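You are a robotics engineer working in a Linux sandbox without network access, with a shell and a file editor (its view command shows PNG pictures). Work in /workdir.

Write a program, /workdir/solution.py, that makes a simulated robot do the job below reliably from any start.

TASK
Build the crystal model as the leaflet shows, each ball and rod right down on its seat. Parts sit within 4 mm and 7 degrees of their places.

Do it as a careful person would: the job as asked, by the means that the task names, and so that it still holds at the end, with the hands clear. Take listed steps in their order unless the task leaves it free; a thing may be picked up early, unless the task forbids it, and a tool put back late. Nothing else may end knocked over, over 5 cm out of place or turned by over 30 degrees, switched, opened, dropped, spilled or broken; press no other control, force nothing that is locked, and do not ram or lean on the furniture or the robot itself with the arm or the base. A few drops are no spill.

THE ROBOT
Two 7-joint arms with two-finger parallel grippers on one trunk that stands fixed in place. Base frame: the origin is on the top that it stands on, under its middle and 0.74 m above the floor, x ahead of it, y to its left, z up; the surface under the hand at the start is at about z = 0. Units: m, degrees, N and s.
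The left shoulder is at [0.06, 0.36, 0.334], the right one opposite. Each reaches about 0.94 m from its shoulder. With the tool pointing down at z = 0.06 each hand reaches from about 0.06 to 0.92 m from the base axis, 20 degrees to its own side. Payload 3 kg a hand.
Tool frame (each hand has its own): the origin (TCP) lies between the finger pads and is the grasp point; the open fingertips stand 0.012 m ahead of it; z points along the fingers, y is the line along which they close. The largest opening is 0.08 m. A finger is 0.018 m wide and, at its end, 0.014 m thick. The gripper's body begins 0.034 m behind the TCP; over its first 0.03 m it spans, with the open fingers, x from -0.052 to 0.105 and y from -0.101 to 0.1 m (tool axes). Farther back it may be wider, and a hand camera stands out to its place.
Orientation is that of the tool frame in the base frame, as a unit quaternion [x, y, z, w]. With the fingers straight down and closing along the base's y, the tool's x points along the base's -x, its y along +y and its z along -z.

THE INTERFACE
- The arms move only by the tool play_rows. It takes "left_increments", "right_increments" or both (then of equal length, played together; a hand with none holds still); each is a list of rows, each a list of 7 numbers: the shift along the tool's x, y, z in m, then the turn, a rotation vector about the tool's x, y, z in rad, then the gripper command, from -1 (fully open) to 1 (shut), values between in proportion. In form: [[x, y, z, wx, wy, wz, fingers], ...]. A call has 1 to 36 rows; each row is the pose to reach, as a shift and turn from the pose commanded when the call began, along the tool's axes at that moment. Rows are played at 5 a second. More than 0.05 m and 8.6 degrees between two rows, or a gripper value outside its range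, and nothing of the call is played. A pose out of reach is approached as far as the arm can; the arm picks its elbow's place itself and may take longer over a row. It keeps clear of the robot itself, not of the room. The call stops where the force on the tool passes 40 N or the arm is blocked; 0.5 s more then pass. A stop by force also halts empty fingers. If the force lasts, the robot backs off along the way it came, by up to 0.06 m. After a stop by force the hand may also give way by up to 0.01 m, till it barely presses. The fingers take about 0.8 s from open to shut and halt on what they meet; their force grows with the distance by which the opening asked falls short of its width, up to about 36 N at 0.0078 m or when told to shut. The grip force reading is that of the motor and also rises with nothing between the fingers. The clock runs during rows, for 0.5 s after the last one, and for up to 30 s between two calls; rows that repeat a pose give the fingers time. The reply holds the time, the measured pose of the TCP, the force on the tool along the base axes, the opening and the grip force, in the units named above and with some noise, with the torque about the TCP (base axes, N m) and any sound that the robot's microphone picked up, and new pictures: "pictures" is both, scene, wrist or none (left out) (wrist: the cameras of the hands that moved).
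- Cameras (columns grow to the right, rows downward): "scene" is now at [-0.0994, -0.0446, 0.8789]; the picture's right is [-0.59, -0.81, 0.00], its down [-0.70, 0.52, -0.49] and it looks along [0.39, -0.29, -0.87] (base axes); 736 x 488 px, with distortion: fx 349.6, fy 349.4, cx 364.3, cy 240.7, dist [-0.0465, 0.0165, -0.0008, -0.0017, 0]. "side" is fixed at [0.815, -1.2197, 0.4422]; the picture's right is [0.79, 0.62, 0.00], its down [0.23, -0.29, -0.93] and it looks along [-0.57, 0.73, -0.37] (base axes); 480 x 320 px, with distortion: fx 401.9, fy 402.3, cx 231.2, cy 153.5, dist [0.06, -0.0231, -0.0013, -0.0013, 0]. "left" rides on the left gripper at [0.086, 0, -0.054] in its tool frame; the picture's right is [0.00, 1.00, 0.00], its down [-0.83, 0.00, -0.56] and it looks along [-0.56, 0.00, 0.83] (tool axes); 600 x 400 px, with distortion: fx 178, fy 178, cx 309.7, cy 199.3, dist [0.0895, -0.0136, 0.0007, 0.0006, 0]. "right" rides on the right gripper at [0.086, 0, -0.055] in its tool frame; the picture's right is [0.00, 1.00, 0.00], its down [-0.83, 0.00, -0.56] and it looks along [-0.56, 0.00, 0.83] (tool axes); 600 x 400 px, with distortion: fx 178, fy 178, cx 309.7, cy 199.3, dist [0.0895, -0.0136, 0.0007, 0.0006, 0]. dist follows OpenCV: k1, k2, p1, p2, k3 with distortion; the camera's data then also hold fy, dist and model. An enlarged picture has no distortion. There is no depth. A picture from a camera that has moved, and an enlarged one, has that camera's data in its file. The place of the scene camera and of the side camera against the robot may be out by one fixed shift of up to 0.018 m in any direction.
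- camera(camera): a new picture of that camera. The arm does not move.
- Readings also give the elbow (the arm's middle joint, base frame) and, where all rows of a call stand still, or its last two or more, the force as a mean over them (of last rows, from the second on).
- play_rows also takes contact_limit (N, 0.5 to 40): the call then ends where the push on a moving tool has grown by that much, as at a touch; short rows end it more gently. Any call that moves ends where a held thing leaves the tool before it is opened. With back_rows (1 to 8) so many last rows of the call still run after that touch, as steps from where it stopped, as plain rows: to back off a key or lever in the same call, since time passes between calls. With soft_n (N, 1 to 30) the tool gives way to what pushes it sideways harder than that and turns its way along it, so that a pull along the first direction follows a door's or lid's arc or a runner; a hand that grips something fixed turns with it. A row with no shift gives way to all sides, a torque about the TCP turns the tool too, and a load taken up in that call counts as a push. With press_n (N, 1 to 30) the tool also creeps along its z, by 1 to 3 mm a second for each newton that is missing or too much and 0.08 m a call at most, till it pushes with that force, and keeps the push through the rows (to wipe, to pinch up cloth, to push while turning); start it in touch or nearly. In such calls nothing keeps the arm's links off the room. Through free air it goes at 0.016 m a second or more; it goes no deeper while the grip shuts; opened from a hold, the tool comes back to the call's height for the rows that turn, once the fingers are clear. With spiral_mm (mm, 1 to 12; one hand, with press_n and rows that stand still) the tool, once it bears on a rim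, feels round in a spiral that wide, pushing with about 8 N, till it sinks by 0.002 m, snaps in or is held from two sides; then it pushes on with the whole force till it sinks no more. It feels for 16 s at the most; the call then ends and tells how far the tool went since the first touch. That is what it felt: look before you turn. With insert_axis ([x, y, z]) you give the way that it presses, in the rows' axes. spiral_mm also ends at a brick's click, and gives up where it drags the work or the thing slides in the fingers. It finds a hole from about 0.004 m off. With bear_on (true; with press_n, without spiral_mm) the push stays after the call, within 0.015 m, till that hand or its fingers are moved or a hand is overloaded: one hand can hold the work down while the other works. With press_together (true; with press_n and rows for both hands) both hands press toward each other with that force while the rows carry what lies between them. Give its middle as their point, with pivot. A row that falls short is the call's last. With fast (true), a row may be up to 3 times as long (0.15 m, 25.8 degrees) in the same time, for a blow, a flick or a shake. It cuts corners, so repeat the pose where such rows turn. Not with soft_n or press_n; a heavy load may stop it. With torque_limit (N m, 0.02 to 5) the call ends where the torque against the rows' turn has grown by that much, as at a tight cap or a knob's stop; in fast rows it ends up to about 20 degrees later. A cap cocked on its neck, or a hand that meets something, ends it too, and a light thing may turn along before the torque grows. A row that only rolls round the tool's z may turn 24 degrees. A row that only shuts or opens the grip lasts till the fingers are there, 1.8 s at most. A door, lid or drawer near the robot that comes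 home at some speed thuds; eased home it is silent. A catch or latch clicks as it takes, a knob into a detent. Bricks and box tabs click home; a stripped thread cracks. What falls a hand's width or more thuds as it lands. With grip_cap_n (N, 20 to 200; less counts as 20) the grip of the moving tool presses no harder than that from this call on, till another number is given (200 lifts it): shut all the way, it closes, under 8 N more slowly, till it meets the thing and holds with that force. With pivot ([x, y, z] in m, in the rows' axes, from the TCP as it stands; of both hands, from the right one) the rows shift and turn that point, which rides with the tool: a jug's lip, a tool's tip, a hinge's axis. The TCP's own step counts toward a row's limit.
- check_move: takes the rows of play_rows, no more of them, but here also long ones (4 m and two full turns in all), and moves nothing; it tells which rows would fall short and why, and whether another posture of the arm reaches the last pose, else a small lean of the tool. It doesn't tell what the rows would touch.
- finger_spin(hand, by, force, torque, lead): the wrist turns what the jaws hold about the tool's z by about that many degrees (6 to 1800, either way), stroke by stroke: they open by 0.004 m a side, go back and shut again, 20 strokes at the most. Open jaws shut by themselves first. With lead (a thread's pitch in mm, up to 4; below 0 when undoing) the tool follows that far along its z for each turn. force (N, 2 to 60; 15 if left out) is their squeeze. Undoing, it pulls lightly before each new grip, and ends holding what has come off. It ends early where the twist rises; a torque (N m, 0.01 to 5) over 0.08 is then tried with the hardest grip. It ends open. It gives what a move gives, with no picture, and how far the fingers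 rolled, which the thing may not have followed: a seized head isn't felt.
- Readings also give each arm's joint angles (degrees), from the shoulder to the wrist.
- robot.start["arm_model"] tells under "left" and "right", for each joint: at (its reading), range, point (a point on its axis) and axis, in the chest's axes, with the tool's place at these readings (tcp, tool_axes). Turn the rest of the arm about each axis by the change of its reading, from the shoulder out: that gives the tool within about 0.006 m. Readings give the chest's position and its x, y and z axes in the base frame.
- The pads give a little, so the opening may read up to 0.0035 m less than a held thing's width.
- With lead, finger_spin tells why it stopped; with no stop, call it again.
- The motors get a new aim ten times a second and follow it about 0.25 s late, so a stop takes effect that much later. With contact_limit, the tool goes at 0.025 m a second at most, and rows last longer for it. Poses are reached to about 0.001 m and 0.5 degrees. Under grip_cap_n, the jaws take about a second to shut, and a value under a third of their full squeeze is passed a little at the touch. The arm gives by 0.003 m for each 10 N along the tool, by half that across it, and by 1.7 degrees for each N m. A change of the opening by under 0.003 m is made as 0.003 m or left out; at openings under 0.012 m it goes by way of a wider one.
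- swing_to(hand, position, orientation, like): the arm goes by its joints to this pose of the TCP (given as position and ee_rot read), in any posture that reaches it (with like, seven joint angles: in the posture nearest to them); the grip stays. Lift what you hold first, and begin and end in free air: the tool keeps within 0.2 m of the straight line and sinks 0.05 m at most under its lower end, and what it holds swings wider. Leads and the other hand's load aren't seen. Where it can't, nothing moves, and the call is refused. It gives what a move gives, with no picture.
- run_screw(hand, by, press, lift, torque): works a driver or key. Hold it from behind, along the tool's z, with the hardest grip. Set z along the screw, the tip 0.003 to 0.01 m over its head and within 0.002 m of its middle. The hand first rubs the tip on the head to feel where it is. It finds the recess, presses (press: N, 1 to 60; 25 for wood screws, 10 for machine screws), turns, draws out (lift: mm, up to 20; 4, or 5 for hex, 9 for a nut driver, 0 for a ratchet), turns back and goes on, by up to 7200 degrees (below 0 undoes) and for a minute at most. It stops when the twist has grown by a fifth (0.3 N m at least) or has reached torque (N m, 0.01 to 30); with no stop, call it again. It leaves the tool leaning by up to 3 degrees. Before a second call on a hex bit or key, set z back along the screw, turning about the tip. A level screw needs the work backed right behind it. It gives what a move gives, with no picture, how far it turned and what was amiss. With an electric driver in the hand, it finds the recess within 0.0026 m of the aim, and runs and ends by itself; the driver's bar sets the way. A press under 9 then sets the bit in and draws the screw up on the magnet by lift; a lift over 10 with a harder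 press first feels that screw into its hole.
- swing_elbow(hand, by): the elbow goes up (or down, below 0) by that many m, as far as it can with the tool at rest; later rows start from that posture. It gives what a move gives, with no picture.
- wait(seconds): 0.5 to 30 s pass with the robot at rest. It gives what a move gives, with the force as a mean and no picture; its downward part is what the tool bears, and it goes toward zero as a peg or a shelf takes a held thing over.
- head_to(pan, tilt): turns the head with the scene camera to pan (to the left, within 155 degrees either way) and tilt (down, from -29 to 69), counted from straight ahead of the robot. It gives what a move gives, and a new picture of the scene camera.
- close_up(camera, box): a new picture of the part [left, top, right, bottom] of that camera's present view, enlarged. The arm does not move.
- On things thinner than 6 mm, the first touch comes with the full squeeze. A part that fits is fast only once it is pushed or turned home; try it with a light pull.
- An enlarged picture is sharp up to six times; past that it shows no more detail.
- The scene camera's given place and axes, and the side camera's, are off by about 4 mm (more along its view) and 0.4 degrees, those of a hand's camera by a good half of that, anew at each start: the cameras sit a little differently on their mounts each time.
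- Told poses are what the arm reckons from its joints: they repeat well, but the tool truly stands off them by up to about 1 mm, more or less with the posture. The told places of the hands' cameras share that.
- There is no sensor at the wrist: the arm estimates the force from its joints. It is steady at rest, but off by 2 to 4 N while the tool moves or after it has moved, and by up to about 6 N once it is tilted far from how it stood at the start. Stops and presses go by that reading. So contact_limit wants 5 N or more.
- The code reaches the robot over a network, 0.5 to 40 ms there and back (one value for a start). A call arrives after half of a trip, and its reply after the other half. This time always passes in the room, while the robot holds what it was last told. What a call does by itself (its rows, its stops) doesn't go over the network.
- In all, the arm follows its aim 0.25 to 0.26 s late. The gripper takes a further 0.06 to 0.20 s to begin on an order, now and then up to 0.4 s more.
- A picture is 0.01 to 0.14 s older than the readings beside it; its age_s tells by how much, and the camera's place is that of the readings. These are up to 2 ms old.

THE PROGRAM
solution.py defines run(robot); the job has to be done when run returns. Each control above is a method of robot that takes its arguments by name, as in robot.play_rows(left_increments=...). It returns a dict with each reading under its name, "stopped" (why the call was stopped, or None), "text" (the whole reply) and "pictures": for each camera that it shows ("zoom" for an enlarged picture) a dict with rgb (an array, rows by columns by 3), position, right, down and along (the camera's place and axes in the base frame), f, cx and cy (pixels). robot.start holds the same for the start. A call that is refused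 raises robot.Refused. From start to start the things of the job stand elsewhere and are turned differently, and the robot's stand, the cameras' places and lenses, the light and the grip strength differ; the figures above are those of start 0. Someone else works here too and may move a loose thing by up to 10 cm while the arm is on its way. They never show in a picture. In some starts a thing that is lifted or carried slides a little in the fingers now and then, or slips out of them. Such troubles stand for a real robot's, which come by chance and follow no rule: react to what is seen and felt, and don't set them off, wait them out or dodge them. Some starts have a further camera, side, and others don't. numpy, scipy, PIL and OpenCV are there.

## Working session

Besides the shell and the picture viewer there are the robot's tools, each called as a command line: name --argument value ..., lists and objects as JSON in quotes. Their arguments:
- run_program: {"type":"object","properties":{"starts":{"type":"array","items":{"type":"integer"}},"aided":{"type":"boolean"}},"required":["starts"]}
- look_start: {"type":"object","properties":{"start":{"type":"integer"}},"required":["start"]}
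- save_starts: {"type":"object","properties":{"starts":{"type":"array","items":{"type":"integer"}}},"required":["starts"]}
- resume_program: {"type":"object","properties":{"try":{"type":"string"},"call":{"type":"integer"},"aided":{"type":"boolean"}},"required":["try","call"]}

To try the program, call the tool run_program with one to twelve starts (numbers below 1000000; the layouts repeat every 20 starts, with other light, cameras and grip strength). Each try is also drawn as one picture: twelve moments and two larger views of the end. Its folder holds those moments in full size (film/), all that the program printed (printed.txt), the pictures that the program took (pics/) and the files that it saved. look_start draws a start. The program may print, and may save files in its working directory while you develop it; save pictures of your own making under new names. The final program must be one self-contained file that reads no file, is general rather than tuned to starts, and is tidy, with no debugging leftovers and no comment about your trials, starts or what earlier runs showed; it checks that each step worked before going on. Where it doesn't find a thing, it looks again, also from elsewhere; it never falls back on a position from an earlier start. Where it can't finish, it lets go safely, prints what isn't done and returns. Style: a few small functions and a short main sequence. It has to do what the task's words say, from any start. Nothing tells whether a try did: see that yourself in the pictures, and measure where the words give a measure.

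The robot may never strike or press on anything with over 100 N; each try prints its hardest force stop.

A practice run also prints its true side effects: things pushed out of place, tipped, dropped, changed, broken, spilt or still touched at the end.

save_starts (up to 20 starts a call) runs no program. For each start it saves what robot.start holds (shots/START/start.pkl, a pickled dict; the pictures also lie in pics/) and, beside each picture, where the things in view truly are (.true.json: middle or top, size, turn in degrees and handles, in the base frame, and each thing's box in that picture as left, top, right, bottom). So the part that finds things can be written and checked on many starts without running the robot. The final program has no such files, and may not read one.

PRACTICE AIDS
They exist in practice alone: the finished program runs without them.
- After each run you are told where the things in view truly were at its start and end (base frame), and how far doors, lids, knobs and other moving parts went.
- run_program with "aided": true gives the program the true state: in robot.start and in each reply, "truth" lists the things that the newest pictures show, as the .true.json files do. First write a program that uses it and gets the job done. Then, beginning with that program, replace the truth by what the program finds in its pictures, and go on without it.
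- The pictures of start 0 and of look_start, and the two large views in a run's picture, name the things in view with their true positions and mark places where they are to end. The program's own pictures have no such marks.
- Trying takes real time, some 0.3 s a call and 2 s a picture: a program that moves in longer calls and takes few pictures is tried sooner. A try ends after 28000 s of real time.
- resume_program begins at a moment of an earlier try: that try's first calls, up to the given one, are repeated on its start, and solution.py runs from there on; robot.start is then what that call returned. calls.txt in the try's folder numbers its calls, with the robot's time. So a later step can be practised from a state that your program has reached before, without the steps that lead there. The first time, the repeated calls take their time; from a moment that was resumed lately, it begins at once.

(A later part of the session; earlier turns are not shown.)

```bash
cd /workdir; ls; ls src dev; wc -l src/*.py solution.py; cat dev/mk.sh; cat dev/sab.json
```

```text
__pycache__
dev
pics
runs
shots
solution.py
src
start0
sv
tmp
dev:
e1.py
e2.py
e3.py
e4.py
e5.py
e6.py
e7.py
lib0.py
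mk.sh
mont.py
ov.py
sab.json
sum.py
vis.py
wrap.py

src:
a_shapes.py
b_vision.py
c_find.py
d_arm.py
e_plan.py
f_job.py
   249 src/a_shapes.py
   191 src/b_vision.py
   240 src/c_find.py
   213 src/d_arm.py
   125 src/e_plan.py
   449 src/f_job.py
  1547 solution.py
  3014 total
#!/bin/bash
cd /workdir; cat src/*.py > solution.py; [ "$1" = clean ] || cat dev/wrap.py >> solution.py; python3 -m py_compile solution.py && wc -l solution.py
{}
```

```bash
cd /workdir; cat src/a_shapes.py src/b_vision.py
```

```text
"""Build the barium titanate model of the leaflet with the right arm and its hand camera.

Every thing is a known shape whose pose is fitted to its outline in enlarged pictures. The same shapes serve to
choose grips and ways that touch nothing else. Units are m, degrees and N; poses are in the robot's base frame.
"""
import itertools
from contextlib import suppress
from dataclasses import dataclass, field

import cv2
import numpy as np
from scipy.spatial.transform import Rotation as Rot

UP = np.array([0.0, 0.0, 1.0])


# ---------------------------------------------------------------- geometry

def norm(v):
    return np.linalg.norm(v, axis=-1)


def unit(v):
    return v / np.maximum(norm(v), 1e-12)[..., None]


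def turn(axis, degrees):
    return Rot.from_euler(axis, degrees, degrees=True).as_matrix()


def angle(a, b):
    return np.degrees(np.arctan2(norm(np.cross(a, b)), np.sum(a * b, axis=-1)))


def heading(v):
    return np.degrees(np.arctan2(v[..., 1], v[..., 0]))


def align(a, b):
    """The smallest rotation that takes direction a to direction b."""
    return Rot.from_rotvec(unit(np.cross(a, b) + [1e-9, 0, 0]) * np.radians(angle(a, b))).as_matrix()


def directions(step):
    """Directions about that many degrees apart, all round."""
    k = np.arange(int(41253 / step ** 2)) + 0.5
    z = 1 - 2 * k / len(k)
    return np.vstack([UP, np.c_[np.sqrt(1 - z * z) * np.cos(2.39996 * k), np.sqrt(1 - z * z) * np.sin(2.39996 * k), z]])


def spokes(ways, n):
    """n directions square to each of these ways."""
    first = unit(np.cross(ways, [0.3, 0.9, 0.1]))
    return np.stack([np.cos(a) * first + np.sin(a) * np.cross(ways, first) for a in np.arange(n) * 2 * np.pi / n], -2)


def lathe(profile, at=(0, 0), n=24):
    a = np.linspace(0, 2 * np.pi, n, endpoint=False)
    return np.vstack([np.c_[at[0] + r * np.cos(a), at[1] + r * np.sin(a), np.full(n, z)] for r, z in profile])


def globe(r, half):
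    latitude = np.linspace(-1, 1, 25) * np.arcsin(half / r)
    return lathe(zip(r * np.cos(latitude), r * np.sin(latitude)), n=48)


def block(low, high):
    return np.array(list(itertools.product(*zip(low, high))), float)


def beads(a, b, r, step=0.006):
    """A row of spheres (x, y, z, radius) from a to b."""
    n = int(norm(np.subtract(b, a)) / step) + 2
    return np.c_[np.linspace(a, b, n), np.full(n, r)]


# ---------------------------------------------------------------- the kit

@dataclass
class Shape:
    solids: list                # convex point clouds, each with its tone
    marks: list                 # flat figures, each with its tone and the way it faces along z
    beads: np.ndarray           # spheres that fill it, to keep clear of
    width: float = 0.0          # between the fingers
    foot: float = 0.0           # from its origin down to the end that goes onto the seat
    hold: float = 0.0           # from its origin up to where it is gripped
    colour: str = ''
    radius: float = 0.0         # of its ball
    stems: tuple = ()           # spans along z of bare shaft
    box: np.ndarray = None      # the low and high corner of a slab


def ball_shape(colour, r, flat=None):
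    """A ball; one that is flat at this distance from its middle has a bore."""
    mouths = [(lathe([(0.0038, s * 0.0155)]), 'bore', s) for s in (1, -1) if flat]
    return Shape([(globe(r, flat or r), colour)], mouths, np.array([[0, 0, 0, r]]), 2 * r, flat or r, 0, colour, r)


def rod_shape(low, high, tips, colour='', r=0.0, hold=0.0):
    """A shaft from low to high with thinner tips of the given lengths, and maybe a ball at its origin."""
    solids, shoulders = [(lathe([(0.005, low), (0.005, high)]), 'metal')], []
    for end, tip in zip((low, high), (-tips[0], tips[1])):
        if tip:
            profile = [(0.0035, end), (0.0035, end + tip - np.sign(tip) * 0.001), (0.0025, end + tip)]
            solids.append((lathe(profile), 'metal'))
            shoulders += [(lathe([(0.005, end)]), 'metal', np.sign(tip))] * bool(hold)
    filling = beads([0, 0, low - tips[0] + 0.005], [0, 0, high + tips[1] - 0.005], 0.005)
    if r:
        solids.append((globe(r, r), colour))
        filling = np.vstack([filling, [0, 0, 0, r]])
    stems = [(a, b) for a, b in ((low, -r), (r, high)) if b - a > 0.02]
    return Shape(solids, shoulders, filling, 0.01 if hold else 2 * r, tips[0] - low, hold, colour, r, stems)


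def slab_shape(x, y, top, tone, holes=(), solids=(), filling=()):
    rim = np.array([(-x, -y, top), (x, -y, top), (x, y, top), (-x, y, top)])
    marks = [(rim, tone, 1)] + [(lathe([(0.004, top)], at), 'dark', 1) for at in holes]
    filling = np.vstack([beads(rim[i - 1], rim[i], -0.002, 0.012) for i in range(4)] + list(filling))
    return Shape(list(solids), marks, filling, box=np.array([(-x, -y, 0), (x, y, top)]))


def base_plate():
    pegs = [lathe([(0.0035, 0.024), (0.0035, 0.035), (0.0025, 0.036)], at) for at in CORNERS + MIDDLE]
    collars = [lathe([(0.0075, BASE_TOP), (0.0075, 0.024)], at) for at in CORNERS + MIDDLE]
    return slab_shape(0.1, 0.1, BASE_TOP, 'light', EDGES, [(cloud, 'metal') for cloud in pegs + collars],
                [[[*at, z, 0.005] for at in CORNERS + MIDDLE for z in (0.025, 0.031)]])


def square_frame():
    ends = [(CORNERS[i - 1], CORNERS[i]) for i in range(4)]
    bars = [block([*np.minimum(a, b) - 0.0037, -0.0036], [*np.maximum(a, b) + 0.0037, 0.0036]) for a, b in ends]
    eyes = [lathe([(0.0095, -0.0039), (0.0095, 0.0039)], at) for at in CORNERS]
    filling = [beads([*a, 0], [*b, 0], 0.0055) for a, b in ends] + [[[*at, 0, 0.01] for at in CORNERS]]
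    return Shape([(cloud, 'metal') for cloud in bars + eyes], [], np.vstack(filling), 0.008, 0.004)


CORNERS = [(0.07, 0.07), (-0.07, 0.07), (-0.07, -0.07), (0.07, -0.07)]
EDGES = [(0.07, 0), (0, 0.07), (-0.07, 0), (0, -0.07)]
MIDDLE = [(0, 0)]
RACK_HOLES = [(x, y) for x in (-0.06, 0.06) for y in (-0.09, -0.03, 0.03, 0.09)] + MIDDLE
RACK_TOP, TRAY_TOP, BASE_TOP, RAIL_TOP = 0.025, 0.008, 0.022, 0.017
SHAPES = {
    'green': ball_shape('green', 0.019),
    'red': ball_shape('red', 0.018),
    'blue': ball_shape('blue', 0.013),
    'green ball': ball_shape('green', 0.019, 0.0165),
    'red ball': ball_shape('red', 0.018, 0.0165),
    'stemmed ball': rod_shape(-0.089, 0, (0.012, 0), 'red', 0.018),
    'centre rod': rod_shape(-0.0535, 0.0535, (0.014, 0.014), 'blue', 0.013, hold=0.041),
    'corner rod': rod_shape(-0.0495, 0.0495, (0.018, 0.018), hold=0.039),
    'frame': square_frame(),
    'base': base_plate(),
    'rack': slab_shape(0.09, 0.12, RACK_TOP, 'light', RACK_HOLES),
    'tray': slab_shape(0.145, 0.135, TRAY_TOP, 'wood',
                 filling=[beads((-0.14, y, 0.012), (0.02, y, 0.012), 0.003) for y in (-0.045, 0.045)]),
    'leaflet': slab_shape(0.14, 0.3, 0.1, 'light'),
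}


@dataclass(frozen=True)
class Seat:
    kind: str
    spot: tuple                 # of the seated part's origin, in the axes of its plate
    depth: float                # how far the part sinks from its first touch
    plate: str


def seats(kind, spots, z, depth, plate='base'):
    return [Seat(kind, (*at, z), depth, plate) for at in spots]


LEAFLET = [
    seats('green ball', CORNERS, 0.0405, 0.012) + seats('red ball', MIDDLE, 0.0405, 0.012),
    seats('centre rod', MIDDLE, 0.1105, 0.014),
    seats('stemmed ball', EDGES, 0.111, 0.012),
    seats('corner rod', CORNERS, 0.1065, 0.018),
    seats('frame', MIDDLE, 0.16, 0.018),
    seats('green ball', CORNERS, 0.1805, 0.01) + seats('red ball', MIDDLE, 0.1805, 0.014),
]
SPARE = [                       # where a part can be set down on the way
    *seats('stemmed ball', RACK_HOLES, 0.114, 0.012, 'rack'), *seats('corner rod', RACK_HOLES, 0.0745, 0.018, 'rack'),
    *seats('centre rod', RACK_HOLES, 0.0785, 0.014, 'rack'),
    *seats('frame', [(-0.058, 0)], 0.021, 0.008, 'tray')]


@dataclass(eq=False)
class Thing:
    kind: str
    p: np.ndarray
    R: np.ndarray = field(default_factory=lambda: np.eye(3))

    @property
    def shape(self):
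        return SHAPES[self.kind]

    @property
    def axis(self):
        return self.R[:, 2]

    def at(self, local):
        return self.p + np.asarray(local) @ self.R.T

    def local(self, points):
        return (points - self.p) @ self.R

    def beads(self):
        return np.c_[self.at(self.shape.beads[:, :3]), self.shape.beads[:, 3]]

    def moved(self, p, R=np.eye(3)):
        """The same thing, carried along by a frame at p with axes R."""
        return Thing(self.kind, p + R @ self.p, R @ self.R)

    def turned(self, R):
        return Thing(self.kind, self.p, R @ self.R)

    def copy(self):
        return self.turned(np.eye(3))

    def seen_from(self, p, R):
        return Thing(self.kind, (self.p - p) @ R, R.T @ self.R)


def extent(thing, margin=0.008):
    spheres = thing.beads()
    return block(np.min(spheres[:, :3] - spheres[:, 3:], axis=0) - margin,
                 np.max(spheres[:, :3] + spheres[:, 3:], axis=0) + margin)


def box_distance(points, box):
    return norm(np.maximum(np.maximum(box[0] - points, points - box[1]), 0))


def distance(a, b):
    """The room between two things; below 0 where the first cuts into the second."""
    own, other = a.beads(), b.beads()
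    room = np.min(norm(own[:, None, :3] - other[:, :3]) - own[:, 3:] - other[:, 3])
    return room if b.shape.box is None else min(room, np.min(box_distance(b.local(own[:, :3]), b.shape.box) - own[:, 3]))


def hand_boxes(gap):
    """The gripper in its own axes, as pairs of low and high corners; the fingers come first."""
    w = gap / 2
    fingers = [((-0.009, w, -0.008), (0.009, w + 0.014, 0.012)), ((-0.011, w, -0.034), (0.011, w + 0.027, -0.008))]
    fingers += [((a[0], -b[1], a[2]), (b[0], -a[1], b[2])) for a, b in fingers]
    return np.array(fingers + [
        ((-0.023, -0.103, -0.05), (0.023, 0.103, -0.034)), ((-0.027, -0.103, -0.07), (0.027, 0.103, -0.05)),
        ((-0.032, -0.103, -0.115), (0.032, 0.103, -0.07)), ((-0.053, -0.017, -0.086), (-0.029, 0.017, -0.043)),
        ((0.074, -0.014, -0.083), (0.11, 0.014, -0.047)), ((0.03, -0.01, -0.098), (0.08, 0.01, -0.066)),
        ((-0.045, -0.09, -0.165), (0.045, 0.045, -0.105)), ((-0.06, -0.06, -0.29), (0.06, 0.06, -0.165))])


# ---------------------------------------------------------------- pictures

# Weights of log red, green and blue that give more on a surface of that tone than beside it.
TINTS = {'green': (-0.5, 1, -0.5), 'red': (1, -1, 0), 'blue': (-0.5, -0.5, 1), 'wood': (1, -0.5, -0.5),
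         'light': (1, 0, 0), 'dark': (-0.4, -0.4, -0.2), 'metal': (0, 0, 0), 'bore': (0, 0, 0)}
CHROMA = {'green': (-0.6, -0.42), 'red': (1.0, -0.08), 'blue': (-0.35, 0.53)}      # log red/green, log blue/green


def camera_pose(picture):
    axes = np.array([picture[k] for k in ('right', 'down', 'along')]).T
    return np.array(picture['position']), Rot.from_matrix(axes).as_matrix()


class View:
    """An undistorted picture. mount corrects the camera's told place: a shift and a turn in its own axes."""

    def __init__(self, picture, mount, fingers=()):
        soft = cv2.GaussianBlur(picture['rgb'].astype('f4'), (0, 0), 0.8)
        self.root, self.log = np.sqrt(soft), np.log(soft + 4)
        self.size = np.array(soft.shape[1::-1])
        self.f, self.centre = picture['f'], np.array([picture['cx'], picture['cy']])
        self.told, self.fingers = camera_pose(picture), fingers
        self.remount(mount)

    def remount(self, mount):
        self.p = self.told[0] + self.told[1] @ mount[:3]
        self.R = self.told[1] @ Rot.from_rotvec(mount[3:]).as_matrix()

    def project(self, points):
        q = (points - self.p) @ self.R
        depth = np.maximum(q[..., 2], 0.005)
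        return self.centre + self.f * q[..., :2] / depth[..., None], depth

    def rays(self, uv):
        return unit(np.c_[(uv - self.centre) / self.f, np.ones(len(uv))]) @ self.R.T

    def shows(self, uv, margin=3):
        return np.all((uv >= margin) & (uv <= self.size - 1 - margin), axis=-1)

    def tint(self, tone):
        return self.log @ np.float32(TINTS[tone])

    def patches(self, colour):
        chroma = self.log[..., ::2] - self.log[..., 1:2] + [0, 0.08]
        a, b = np.array(CHROMA[colour]) / norm(np.array(CHROMA[colour])) ** 2
        return (chroma @ [a, b] - 0.6 * np.abs(chroma @ [-b, a]) > 0.48).astype('u1')

    def sample(self, image, uv):
        flat = uv.reshape(-1, 2).astype('f4')
        grid = np.resize(flat, (len(flat) // 1000 + 1, 1000, 2))
        values = cv2.remap(image, grid, None, cv2.INTER_LINEAR, borderMode=cv2.BORDER_REPLICATE)
        return values.reshape(-1, *image.shape[2:])[:len(flat)].reshape(uv.shape[:-1] + image.shape[2:])

    def hull(self, cloud):
        """The corners of a convex cloud's outline, in space and in the picture."""
        uv = self.project(cloud)[0]
        corners = cv2.convexHull(uv.astype('f4'), returnPoints=False).ravel()
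        return cloud[corners], uv[corners]

    def cover(self, things):
        """A test of which points of a thing show in the picture, with these things and the fingers in the way."""
        nearest, owner = np.full(self.size[::-1], 9.0, 'f4'), np.full(self.size[::-1], -2, 'f4')
        clouds = [(i, t.at(cloud)) for i, t in enumerate(things) for cloud, _ in t.shape.solids]
        clouds = [(self.project(c)[1].min(), i, c) for i, c in clouds + [(-2, cloud) for cloud in self.fingers]]
        for depth, i, cloud in sorted((c for c in clouds if c[0] > 0.01), key=lambda c: -c[0]):
            corners = np.round(self.hull(cloud)[1]).astype('i4')
            for image, value in ((nearest, float(depth)), (owner, i)):
                cv2.polylines(cv2.fillConvexPoly(image, corners, value), [corners], True, value, 4)
        slabs = [t for t in things if t.kind in ('base', 'rack')]

        def seen(thing, points):
            uv, depth = self.project(points)
            u, v = np.moveaxis(np.clip(np.round(uv), 0, self.size - 1).astype(int), -1, 0)
            own = owner[v, u] == (things.index(thing) if thing in things else -1)
            clear = self.shows(uv) & (own | (nearest[v, u] > depth))
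            for slab in slabs:
                eye, q, (x, y, top) = slab.local(self.p), slab.local(points), slab.shape.box[1]
                crossing = eye + (q - eye) * (eye[2] - top) / np.maximum(eye[2] - q[..., 2:], 1e-6)
                clear &= (q[..., 2] > top - 0.001) | np.any(np.abs(crossing[..., :2]) > (x, y), axis=-1)
            return clear

        return seen

    def contrast(self, uv, normal, span):
        """How plainly an edge across the normal shows within span of each point, from 0 to 1."""
        along = normal[..., ::-1] * [1, -1]
        across, beside = (norm(self.sample(self.root, uv + span * d) - self.sample(self.root, uv - span * d))
                          for d in (normal, along))
        plain = np.maximum(across - beside, 0)
        return plain / (plain + 0.6)

    def edges(self, uv, normal, reach, tints):
        """How far along its normal the likeliest edge lies from each point, and its strength."""
        t = np.arange(-np.ceil(reach) - 1, np.ceil(reach) + 1.1, 0.5)
        lines = uv[:, None] + t[:, None] * normal[:, None]
        along = (normal[:, ::-1] * [1, -1])[:, None]
        profile = sum(self.sample(self.root, lines + k * along) for k in (-1.5, 0, 1.5)) / 3
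        slope = profile[:, 2:] - profile[:, :-2]
        strength = norm(slope) * (np.sum(slope / (profile[:, 1:-1] + 1) * tints[:, None], axis=2) <= 0)
        before, here, after = strength[:, :-2], strength[:, 1:-1], strength[:, 2:]
        merit = (here >= before) * (here > after) * here / (here + 0.8) * np.exp(-(t[2:-2] / reach) ** 2)
        best = np.arange(len(uv)), merit.argmax(axis=1)
        bend = np.maximum(2 * here[best] - before[best] - after[best], 1e-6)
        offset = t[2:-2][best[1]] + np.clip(0.25 * (after[best] - before[best]) / bend, -0.25, 0.25)
        return offset, here[best] * (merit[best] > 0)


def within(polygon, uv, margin=0.0):
    sides = unit(np.roll(polygon, -1, axis=0) - polygon)[:, ::-1] * [1, -1]
    return np.max(uv @ sides.T - np.sum(sides * polygon, axis=1), axis=1) < margin


def outline(view, thing, seen):
    """Rows for the visible points of a thing's outline and marks: place, normal in the picture, tone and piece."""
    shape, rows = thing.shape, [np.zeros((0, 7))]
    hulls = [(cloud[:, 2].mean(), view.hull(thing.at(cloud))[1]) for cloud, _ in shape.solids]
    for i, (cloud, tone, side) in enumerate([(*solid, 0) for solid in shape.solids] + shape.marks):
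        if side and shape.box is None and side * unit(view.p - thing.at(cloud[0])) @ thing.axis < 0.3:
            continue
        points, corners = view.hull(thing.at(cloud))
        depth = view.project(points)[1]
        if depth.max() < 0.02 or np.any(corners.min(axis=0) > view.size) or np.any(corners.max(axis=0) < 0):
            continue
        sides = np.roll(points, -1, axis=0) - points
        ends = np.r_[0, np.cumsum(norm(sides))]
        s = np.linspace(0, ends[-1], int(np.clip(ends[-1] * view.f / depth.mean() / 4, 16, 300)), endpoint=False)
        k = np.searchsorted(ends, s, 'right') - 1
        P = points[k] + (s - ends[k])[:, None] * unit(sides)[k]
        uv, keep = view.project(P)[0], seen(thing, P)
        for j, (z, hull) in enumerate(hulls):
            if j != i and side * (z - cloud[0, 2]) >= 0:
                keep &= ~within(hull, uv, 1.0)
        normal = unit(view.project(P + 0.001 * unit(sides)[k])[0] - uv)[:, ::-1] * [1, -1]
        rows.append(np.c_[P, normal, np.tile([list(TINTS).index(tone), i], (len(P), 1))][keep])
    return np.vstack(rows)


def edge_equations(view, things, seen, reach, near):
    """For each outline point: its edge's offset and the reach in pixels, its weight, piece, and how motions shift it."""
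    rows = np.vstack([outline(view, thing, seen) + np.eye(7)[6] * 100 * i for i, thing in enumerate(things)])
    if near is not None:
        rows = rows[norm(rows[:, :3] - near) < 0.026]
    if len(rows) < 8:
        return None
    P, normal, tones = rows[:, :3], rows[:, 3:5], np.eye(len(TINTS))[rows[:, 5].astype(int)]
    uv, depth = view.project(P)
    zoom, piece = view.f / depth, rows[:, 6].astype(int)
    reach = max(1.5, reach * np.median(zoom))
    offset, strength = view.edges(uv, normal, reach, tones @ list(TINTS.values()))
    weight = np.clip(strength / 0.3 - 0.5, 0, 1) * 15 / (np.bincount(piece)[piece] + 30) / (0.16 + (0.00015 * zoom) ** 2)
    slant = np.sum((uv - view.centre) * normal, axis=1) / view.f
    push = (np.c_[normal, -slant] * zoom[:, None]) @ view.R.T
    effect = np.c_[push, np.cross(P - things[0].p, push), -push @ view.R, -np.cross(P - view.p, push) @ view.R,
                   tones * zoom[:, None]]
    return offset, np.full(len(P), reach), weight, piece, effect


def fit(things, views, scene, shift, twist, reach=0.003, axes=np.eye(3), mount=None, near=None):
    """Move things, as one body, onto their edges in the views; return the share of their outline that lies on one.

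    shift (m) and twist (degrees) tell how far they may be off along and about the axes. A given mount is refined too.
    Where near is given, only the outline close to that point counts. The edges of each tone may all lie a little
    inside or outside, as shiny rims do. In the share, small pieces count almost as much as large ones.
    """
    covers = [view.cover(scene) for view in views]
    spread = np.r_[np.ones(3) * shift, np.ones(3) * np.radians(twist),
                   np.repeat([0.0025, 0.004], 3) * (mount is not None), np.full(len(TINTS), 0.00015)]
    scale = np.diag(spread)
    scale[:6, :6] = np.kron(np.eye(2), axes) * spread[:6]
    total = 0 * spread
    for width in np.geomspace(reach, 0.0004, 7):
        found = [e for e in (edge_equations(v, things, seen, width, near) for v, seen in zip(views, covers)) if e]
        if not found:
            return 0.0
        offset, pixels, weight, piece, effect = (np.concatenate(column) for column in zip(*found))
        effect, step = effect @ scale, 0 * spread
        for _ in range(6):
            miss = offset - effect @ step
            w = weight / (1 + (miss / (0.35 * pixels)) ** 2) ** 2
            step = np.linalg.solve(effect.T * w @ effect + np.eye(len(step)), effect.T * w @ offset - total)
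        total[:12], motion = total[:12] + step[:12], scale @ step
        pivot, R = things[0].p, Rot.from_rotvec(motion[3:6]).as_matrix()
        for thing in things:
            thing.p, thing.R = pivot + motion[:3] + R @ (thing.p - pivot), R @ thing.R
        if mount is not None:
            mount += motion[6:12]
            for view in views:
                view.remount(mount)
    return np.average((weight > 0) & (np.abs(miss) < 0.6 * pixels), weights=1 / (np.bincount(piece)[piece] + 20))
```

```bash
cd /workdir; cat src/c_find.py
```

```text
# ---------------------------------------------------------------- finding things

AREA = np.array([[0.02, -1.16], [0.66, 0.1]])       # the part of the table that is searched
CELL = 0.002
WAYS = directions(2)


def contours(mask):
    return cv2.findContours(mask, cv2.RETR_EXTERNAL, cv2.CHAIN_APPROX_NONE)[0]


def ball_sights(view, colour):
    """The direction and angular radius of each round patch of that colour."""
    mask, sights = view.patches(colour), []
    for contour in contours(mask) if colour == 'blue' else ():      # its shaft cuts into the blue ball's patch
        cv2.fillConvexPoly(mask, cv2.convexHull(contour), 1)
    for contour in contours(mask):
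        area, rim = cv2.contourArea(contour), view.rays(contour[view.shows(contour, 1)].astype(float))
        if area < 50 or len(rim) < 20:
            continue
        inside = cv2.distanceTransform(cv2.drawContours(0 * mask, [contour], 0, 1, -1), cv2.DIST_L2, 5)
        while inside.max() > max(4, 0.1 * np.sqrt(area)):
            _, size, _, peak = cv2.minMaxLoc(inside)
            cv2.circle(inside, peak, int(1.5 * size), 0, -1)
            way = view.rays(np.array([peak], float))[0]
            radius = np.percentile(angle(rim, way), 100 * min(0.7, 3 * size / len(rim)))
            for slack in (0.3, 0.2, 0.12, 0.08, 0.07, 0.07):
                near = np.abs(angle(rim, way) - radius) < slack * radius
                if near.sum() > 8:
                    plane = np.linalg.lstsq(rim[near], np.ones(near.sum()), rcond=None)[0]
                    way, radius = unit(plane), np.degrees(np.arccos(min(1 - 1e-9, 1 / norm(plane))))
            sectors = np.unique(np.argmax(rim[near] @ spokes(way, 24).T, axis=1))
            if len(sectors) > 11 and all(angle(way, w) > 0.5 * r for w, r in sights):
                sights.append((way, 1.04 * radius + np.degrees(1 / view.f)))      # a ball's rim mirrors its surroundings
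    return sights


def find_balls(views, colour):
    """Where balls of that colour are, each seen in at least two views."""
    shape = SHAPES[colour]
    sights = [(v, way, shape.radius / np.sin(np.radians(radius)))
              for v in views for way, radius in ball_sights(v, colour)]
    if not sights:
        return []
    eyes, ways, ranges = (np.array(column) for column in zip(*[(v.p, way, far) for v, way, far in sights]))
    guesses = []
    for i, j in itertools.combinations(range(len(sights)), 2):
        if norm(eyes[i] - eyes[j]) > 0.03 and angle(ways[i], ways[j]) > 6:
            s, t = np.linalg.lstsq(np.c_[ways[i], -ways[j]], eyes[j] - eyes[i], rcond=None)[0]
            p = (eyes[i] + s * ways[i] + eyes[j] + t * ways[j]) / 2
            misfit = np.hypot(norm(np.cross(p - eyes, ways)) / 0.004, (norm(p - eyes) / ranges - 1) / 0.11)
            if max(misfit[i], misfit[j]) < 1 and 0.005 < p[2] < 0.215:
                guesses.append((np.maximum(1 - misfit ** 2, 0), p, [i, j]))
    found, free = [], np.ones(len(sights), bool)
    for votes, p, pair in sorted(guesses, key=lambda g: -g[0].sum()):
        if free[pair].all() and all(norm(p - t.p) > 1.5 * shape.radius for t in found):
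            free &= votes == 0
            found.append(Thing(colour, p))
    return found


def aloft(points, scene):
    """Which points lie above the table and the plates."""
    plates = [t for t in scene if t.shape.box is not None]
    return np.all([points[:, 2] > -0.003] + [box_distance(t.local(points + 0.003 * UP), t.shape.box) > 0 for t in plates], axis=0)


def shaft_contrast(views, scene, a, b):
    """How plainly both sides of a shaft show, for each pair of end points a and b."""
    points = a[:, None] + np.linspace(0.04, 0.96, 12)[:, None] * (b - a)[:, None]
    total, count = 0, 4
    for view in views:
        side = 0.005 * unit(np.cross((b - a)[:, None], points - view.p))
        left, right = view.project(points + side)[0], view.project(points - side)[0]
        width, normal = norm(left - right), unit(left - right)
        seen = view.cover(scene)(None, points) & (norm(left[:, :1] - left[:, -1:]) > 2 * width)
        span = np.maximum(0.12 * width, 1.2)[..., None]
        plain = np.sqrt(view.contrast(left, normal, span) * view.contrast(right, normal, span))
        total, count = total + np.sum(seen * plain, axis=1), count + seen.sum(axis=1)
    return total / count


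def aim_stem(part, views, scene, ways):
    """The rod turned about its ball to those of these ways that the views bear out best."""
    scene, guesses = scene + [Thing(part.shape.colour, part.p)], []
    merit = np.mean([shaft_contrast(views, scene, part.p + low * ways, part.p + high * ways)
                     for low, high in part.shape.stems], axis=0)
    for _ in range(5):
        way = ways[merit.argmax()]
        merit[angle(ways, way) < 5] = -1
        guesses.append(part.turned(align(part.axis, way)))
    return guesses


def streak_rods(view, views, scene):
    """Corner rods that would explain the plainest straight streaks of a view, each after how well it would."""
    lines = cv2.createLineSegmentDetector().detect(np.uint8(view.root.mean(axis=2) * 16))[0]
    ends = np.zeros((0, 2, 2)) if lines is None else lines.reshape(-1, 2, 2)
    rays = view.rays(ends[norm(ends[:, 0] - ends[:, 1]) > view.f / 30].reshape(-1, 2)).reshape(-1, 2, 3)
    across = unit(np.cross(rays[:, :1], rays[:, 1:])) * 0.005 / view.p[2]
    rays = np.vstack([rays + k * across for k in np.linspace(-1.2, 1.2, 9)])
    rays = rays[np.all(rays[..., 2] < -0.3, axis=1)]
    if not len(rays):
        return

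    def reach(ray, z):
        return view.p + ray * (z - view.p[2]) / ray[..., 2:]

    merit = shaft_contrast([view], scene, reach(rays[:, 0], 0.03), reach(rays[:, 1], 0.03))
    heights = np.array(list(itertools.product(np.arange(0.005, 0.16, 0.004), repeat=2)))
    for _ in range(8):
        pair = rays[merit.argmax()]
        merit[angle(rays, pair).max(axis=1) < 2.5] = -1
        a, b = reach(pair[0], heights[:, :1]), reach(pair[1], heights[:, 1:])
        likely = (np.abs(norm(a - b) - 0.085) < 0.055) & (heights.min(axis=1) < 0.08) & aloft(a, scene) & aloft(b, scene)
        if likely.any():
            plain = shaft_contrast(views, scene, a[likely], b[likely])
            a, b = a[likely][plain.argmax()], b[likely][plain.argmax()]
            yield plain.max(), Thing('corner rod', (a + b) / 2, align(UP, (a - b) * np.sign(a[2] - b[2] + 1e-9)))


def find_shafts(views, scene):
    """What may be corner rods that lie or lean anywhere, each after its share of outline; the likeliest first."""
    def free(rod, others):
        return all(distance(rod, thing) > -0.003 for thing in others)

    found = []
    for _, rod in sorted((g for view in views for g in streak_rods(view, views, scene)), key=lambda g: -g[0]):
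        slid = [rod.moved(slide * rod.axis) for slide in np.arange(-0.04, 0.041, 0.008)]
        if len(found) < 7 and free(rod, [other for _, other in found]):
            shares = [(fit([t], views, scene + [t], 0.004, 3, 0.004), t) for t in slid if free(t, scene)]
            found += sorted((pair for pair in shares if free(pair[1], scene)), key=lambda pair: -pair[0])[:1]
    return sorted(found, key=lambda pair: -pair[0])


def bore_contrast(part, views, scene, ways):
    """How plainly the mouth of a ball's bore shows, for each of these ways that the bore may run."""
    total, count, around, colour = 0, 0.7, spokes(ways, 8), part.shape.colour
    for view in views:
        glow = np.dstack([view.log[..., 1 if colour == 'green' else 0], view.tint(colour)])
        facing = ways @ unit(view.p - part.p)
        mouth = part.p + 0.0158 * np.sign(facing)[:, None] * ways
        seen = np.clip((np.abs(facing) - 0.3) / 0.3, 0, 1) * view.cover(scene + [part])(part, mouth)
        inner, outer = (view.sample(glow, view.project(mouth[:, None] + r * around)[0]) for r in (0.0022, 0.0058))
        darker, paler = np.moveaxis(outer - inner, -1, 0)
        plain = np.clip(np.sort(darker + 0.7 * np.maximum(paler, 0), axis=1)[:, :6], -0.5, 0.8).mean(axis=1)
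        total, count = total + seen * plain, count + seen
    return total / count


def aim_bore(part, views, scene, ways):
    """The ball turned to the one of these ways in which its bore shows best, and how well it does."""
    merit = bore_contrast(part, views, scene, ways)
    return part.turned(align(part.axis, ways[merit.argmax()])), merit.max()


def identify(ball, views, scene):
    """The part that a coloured ball belongs to, as it lies among the other things of the scene; or None."""
    if fit([ball], views, scene + [ball], 0.003, 0) < 0.3:
        return None
    upright = Thing({'green': 'green ball', 'red': 'red ball', 'blue': 'centre rod'}[ball.kind], ball.p)
    if not upright.shape.stems:
        bored, plain = aim_bore(upright, views, scene, WAYS[WAYS[:, 2] >= 0])
        if plain > 0.15 or ball.kind == 'green':
            part = upright if angle(bored.axis, UP) < 12 else bored
            fit([part], views, scene + [part], 0.002, 4 * (part is bored))
            return part
        upright.kind = 'stemmed ball'
    tips = ball.p - upright.shape.foot * WAYS
    resting = aloft(tips, scene) & (tips[:, 2] < 0.065) & (WAYS[:, 2] > (-0.3 if ball.kind == 'red' else 0))
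    guesses = aim_stem(upright, views, scene, WAYS[resting]) if resting.any() else []
    shares = {guess: fit([guess], views, scene + [guess], 0.002, 4) for guess in guesses}
    if tips[0, 2] > -0.004:
        shares[upright] = fit([upright], views, scene + [upright], 0.002, 0) + 0.08
    return max(shares, key=shares.get, default=None)


def plan_edges(views, z, tone):
    """The edges of that tone as they lie in the level plane at height z: a map of capped gradients."""
    x, y = (np.arange(low, high, CELL) for low, high in AREA.T)
    grid = np.stack([*np.meshgrid(x, y), np.full((len(y), len(x)), z)], axis=-1)
    total, count = 0, 0.5
    for view in views:
        uv = view.project(grid)[0]
        plan = cv2.GaussianBlur(view.sample(view.tint(tone), uv), (0, 0), 0.8)
        slope = np.dstack(np.gradient(plan)[::-1])
        seen = view.shows(uv, 6)[..., None]
        total, count = total + seen * slope / (norm(slope)[..., None] + 0.03), count + seen
    return (total / count).astype('f4')


def square_guesses(edges, rectangles, count=3):
    """The best places and turns for nested rectangles (half length, half width, 1 if the tone lies inside else -1)."""
    half = int(max(np.hypot(x, y) for x, y, _ in rectangles) / CELL) + 2
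    padded = cv2.copyMakeBorder(edges, half, half, half, half, cv2.BORDER_CONSTANT)
    best, yaws = np.zeros(edges.shape[:2]), np.zeros(edges.shape[:2])
    for yaw in np.arange(0, 90 if rectangles[0][0] == rectangles[0][1] else 180, 2.0):
        template, R = np.zeros((2 * half + 1, 2 * half + 1, 2), 'f4'), turn('z', yaw)[:2, :2]
        for x, y, sign in rectangles:
            corners = np.array([(-x, -y), (x, -y), (x, y), (-x, y)]) @ R.T / CELL + half
            for a, b in zip(corners, np.roll(corners, -1, axis=0)):
                u, v = np.round(np.linspace(a, b, 200)).astype(int).T
                template[v, u] = sign * unit(b - a)[::-1] * [-1, 1]
        merit = cv2.matchTemplate(padded, template, cv2.TM_CCORR) / np.sum(template ** 2)
        best, yaws = np.maximum(best, merit), np.where(merit > best, yaw, yaws)
    for _ in range(count):
        _, _, _, (u, v) = cv2.minMaxLoc(best)
        yield AREA[0] + CELL * np.array([u, v]), yaws[v, u]
        cv2.circle(best, (u, v), 4, 0, -1)


def find_square(views, kind, scene, known=None):
    """Find the base, the rack or the tray, first where it is known to have stood; or None."""
    def match(plate):
        return fit([plate], views, scene, (0.004, 0.004, 0.0007), (0, 0, 2), 0.005)

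    if known and match(known) > 0.5:
        return known
    rim, tone, _ = SHAPES[kind].marks[0]
    guesses = [Thing(kind, np.r_[xy, 0], turn('z', (yaw + 90) % 180 - 90))
               for xy, yaw in square_guesses(plan_edges(views, rim[2, 2], tone), [(*rim[2, :2], 1)])]
    shares = {guess: match(guess) for guess in guesses + [known] * bool(known)}
    return max((guess for guess in shares if shares[guess] > 0.35), key=shares.get, default=None)


def find_frame(views, scene):
    """Find the frame on its rails, or else lying level or aslant at another height; or None."""
    found = []
    for z in (0.021, 0.004, 0.012, 0.03, 0.04, 0.05, 0.135, 0.15, 0.16, 0.17, 0.18):
        for xy, yaw in square_guesses(plan_edges(views, z + 0.002, 'dark'), [(0.074, 0.074, 1), (0.066, 0.066, -1)], 2):
            frame = Thing('frame', np.r_[xy, z], turn('z', yaw))
            tilt = 5 if found else 0.05
            share = [fit([frame], views, scene, (0.004, 0.004, tilt / 500), (tilt, tilt, 2), r) for r in (0.008, 0.003)][-1]
            if share > (0.75 if found else 0.6):
                return frame
            found.append((share, frame))
    share, frame = max(found, key=lambda pair: pair[0])
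    return frame if share > 0.5 else None
```

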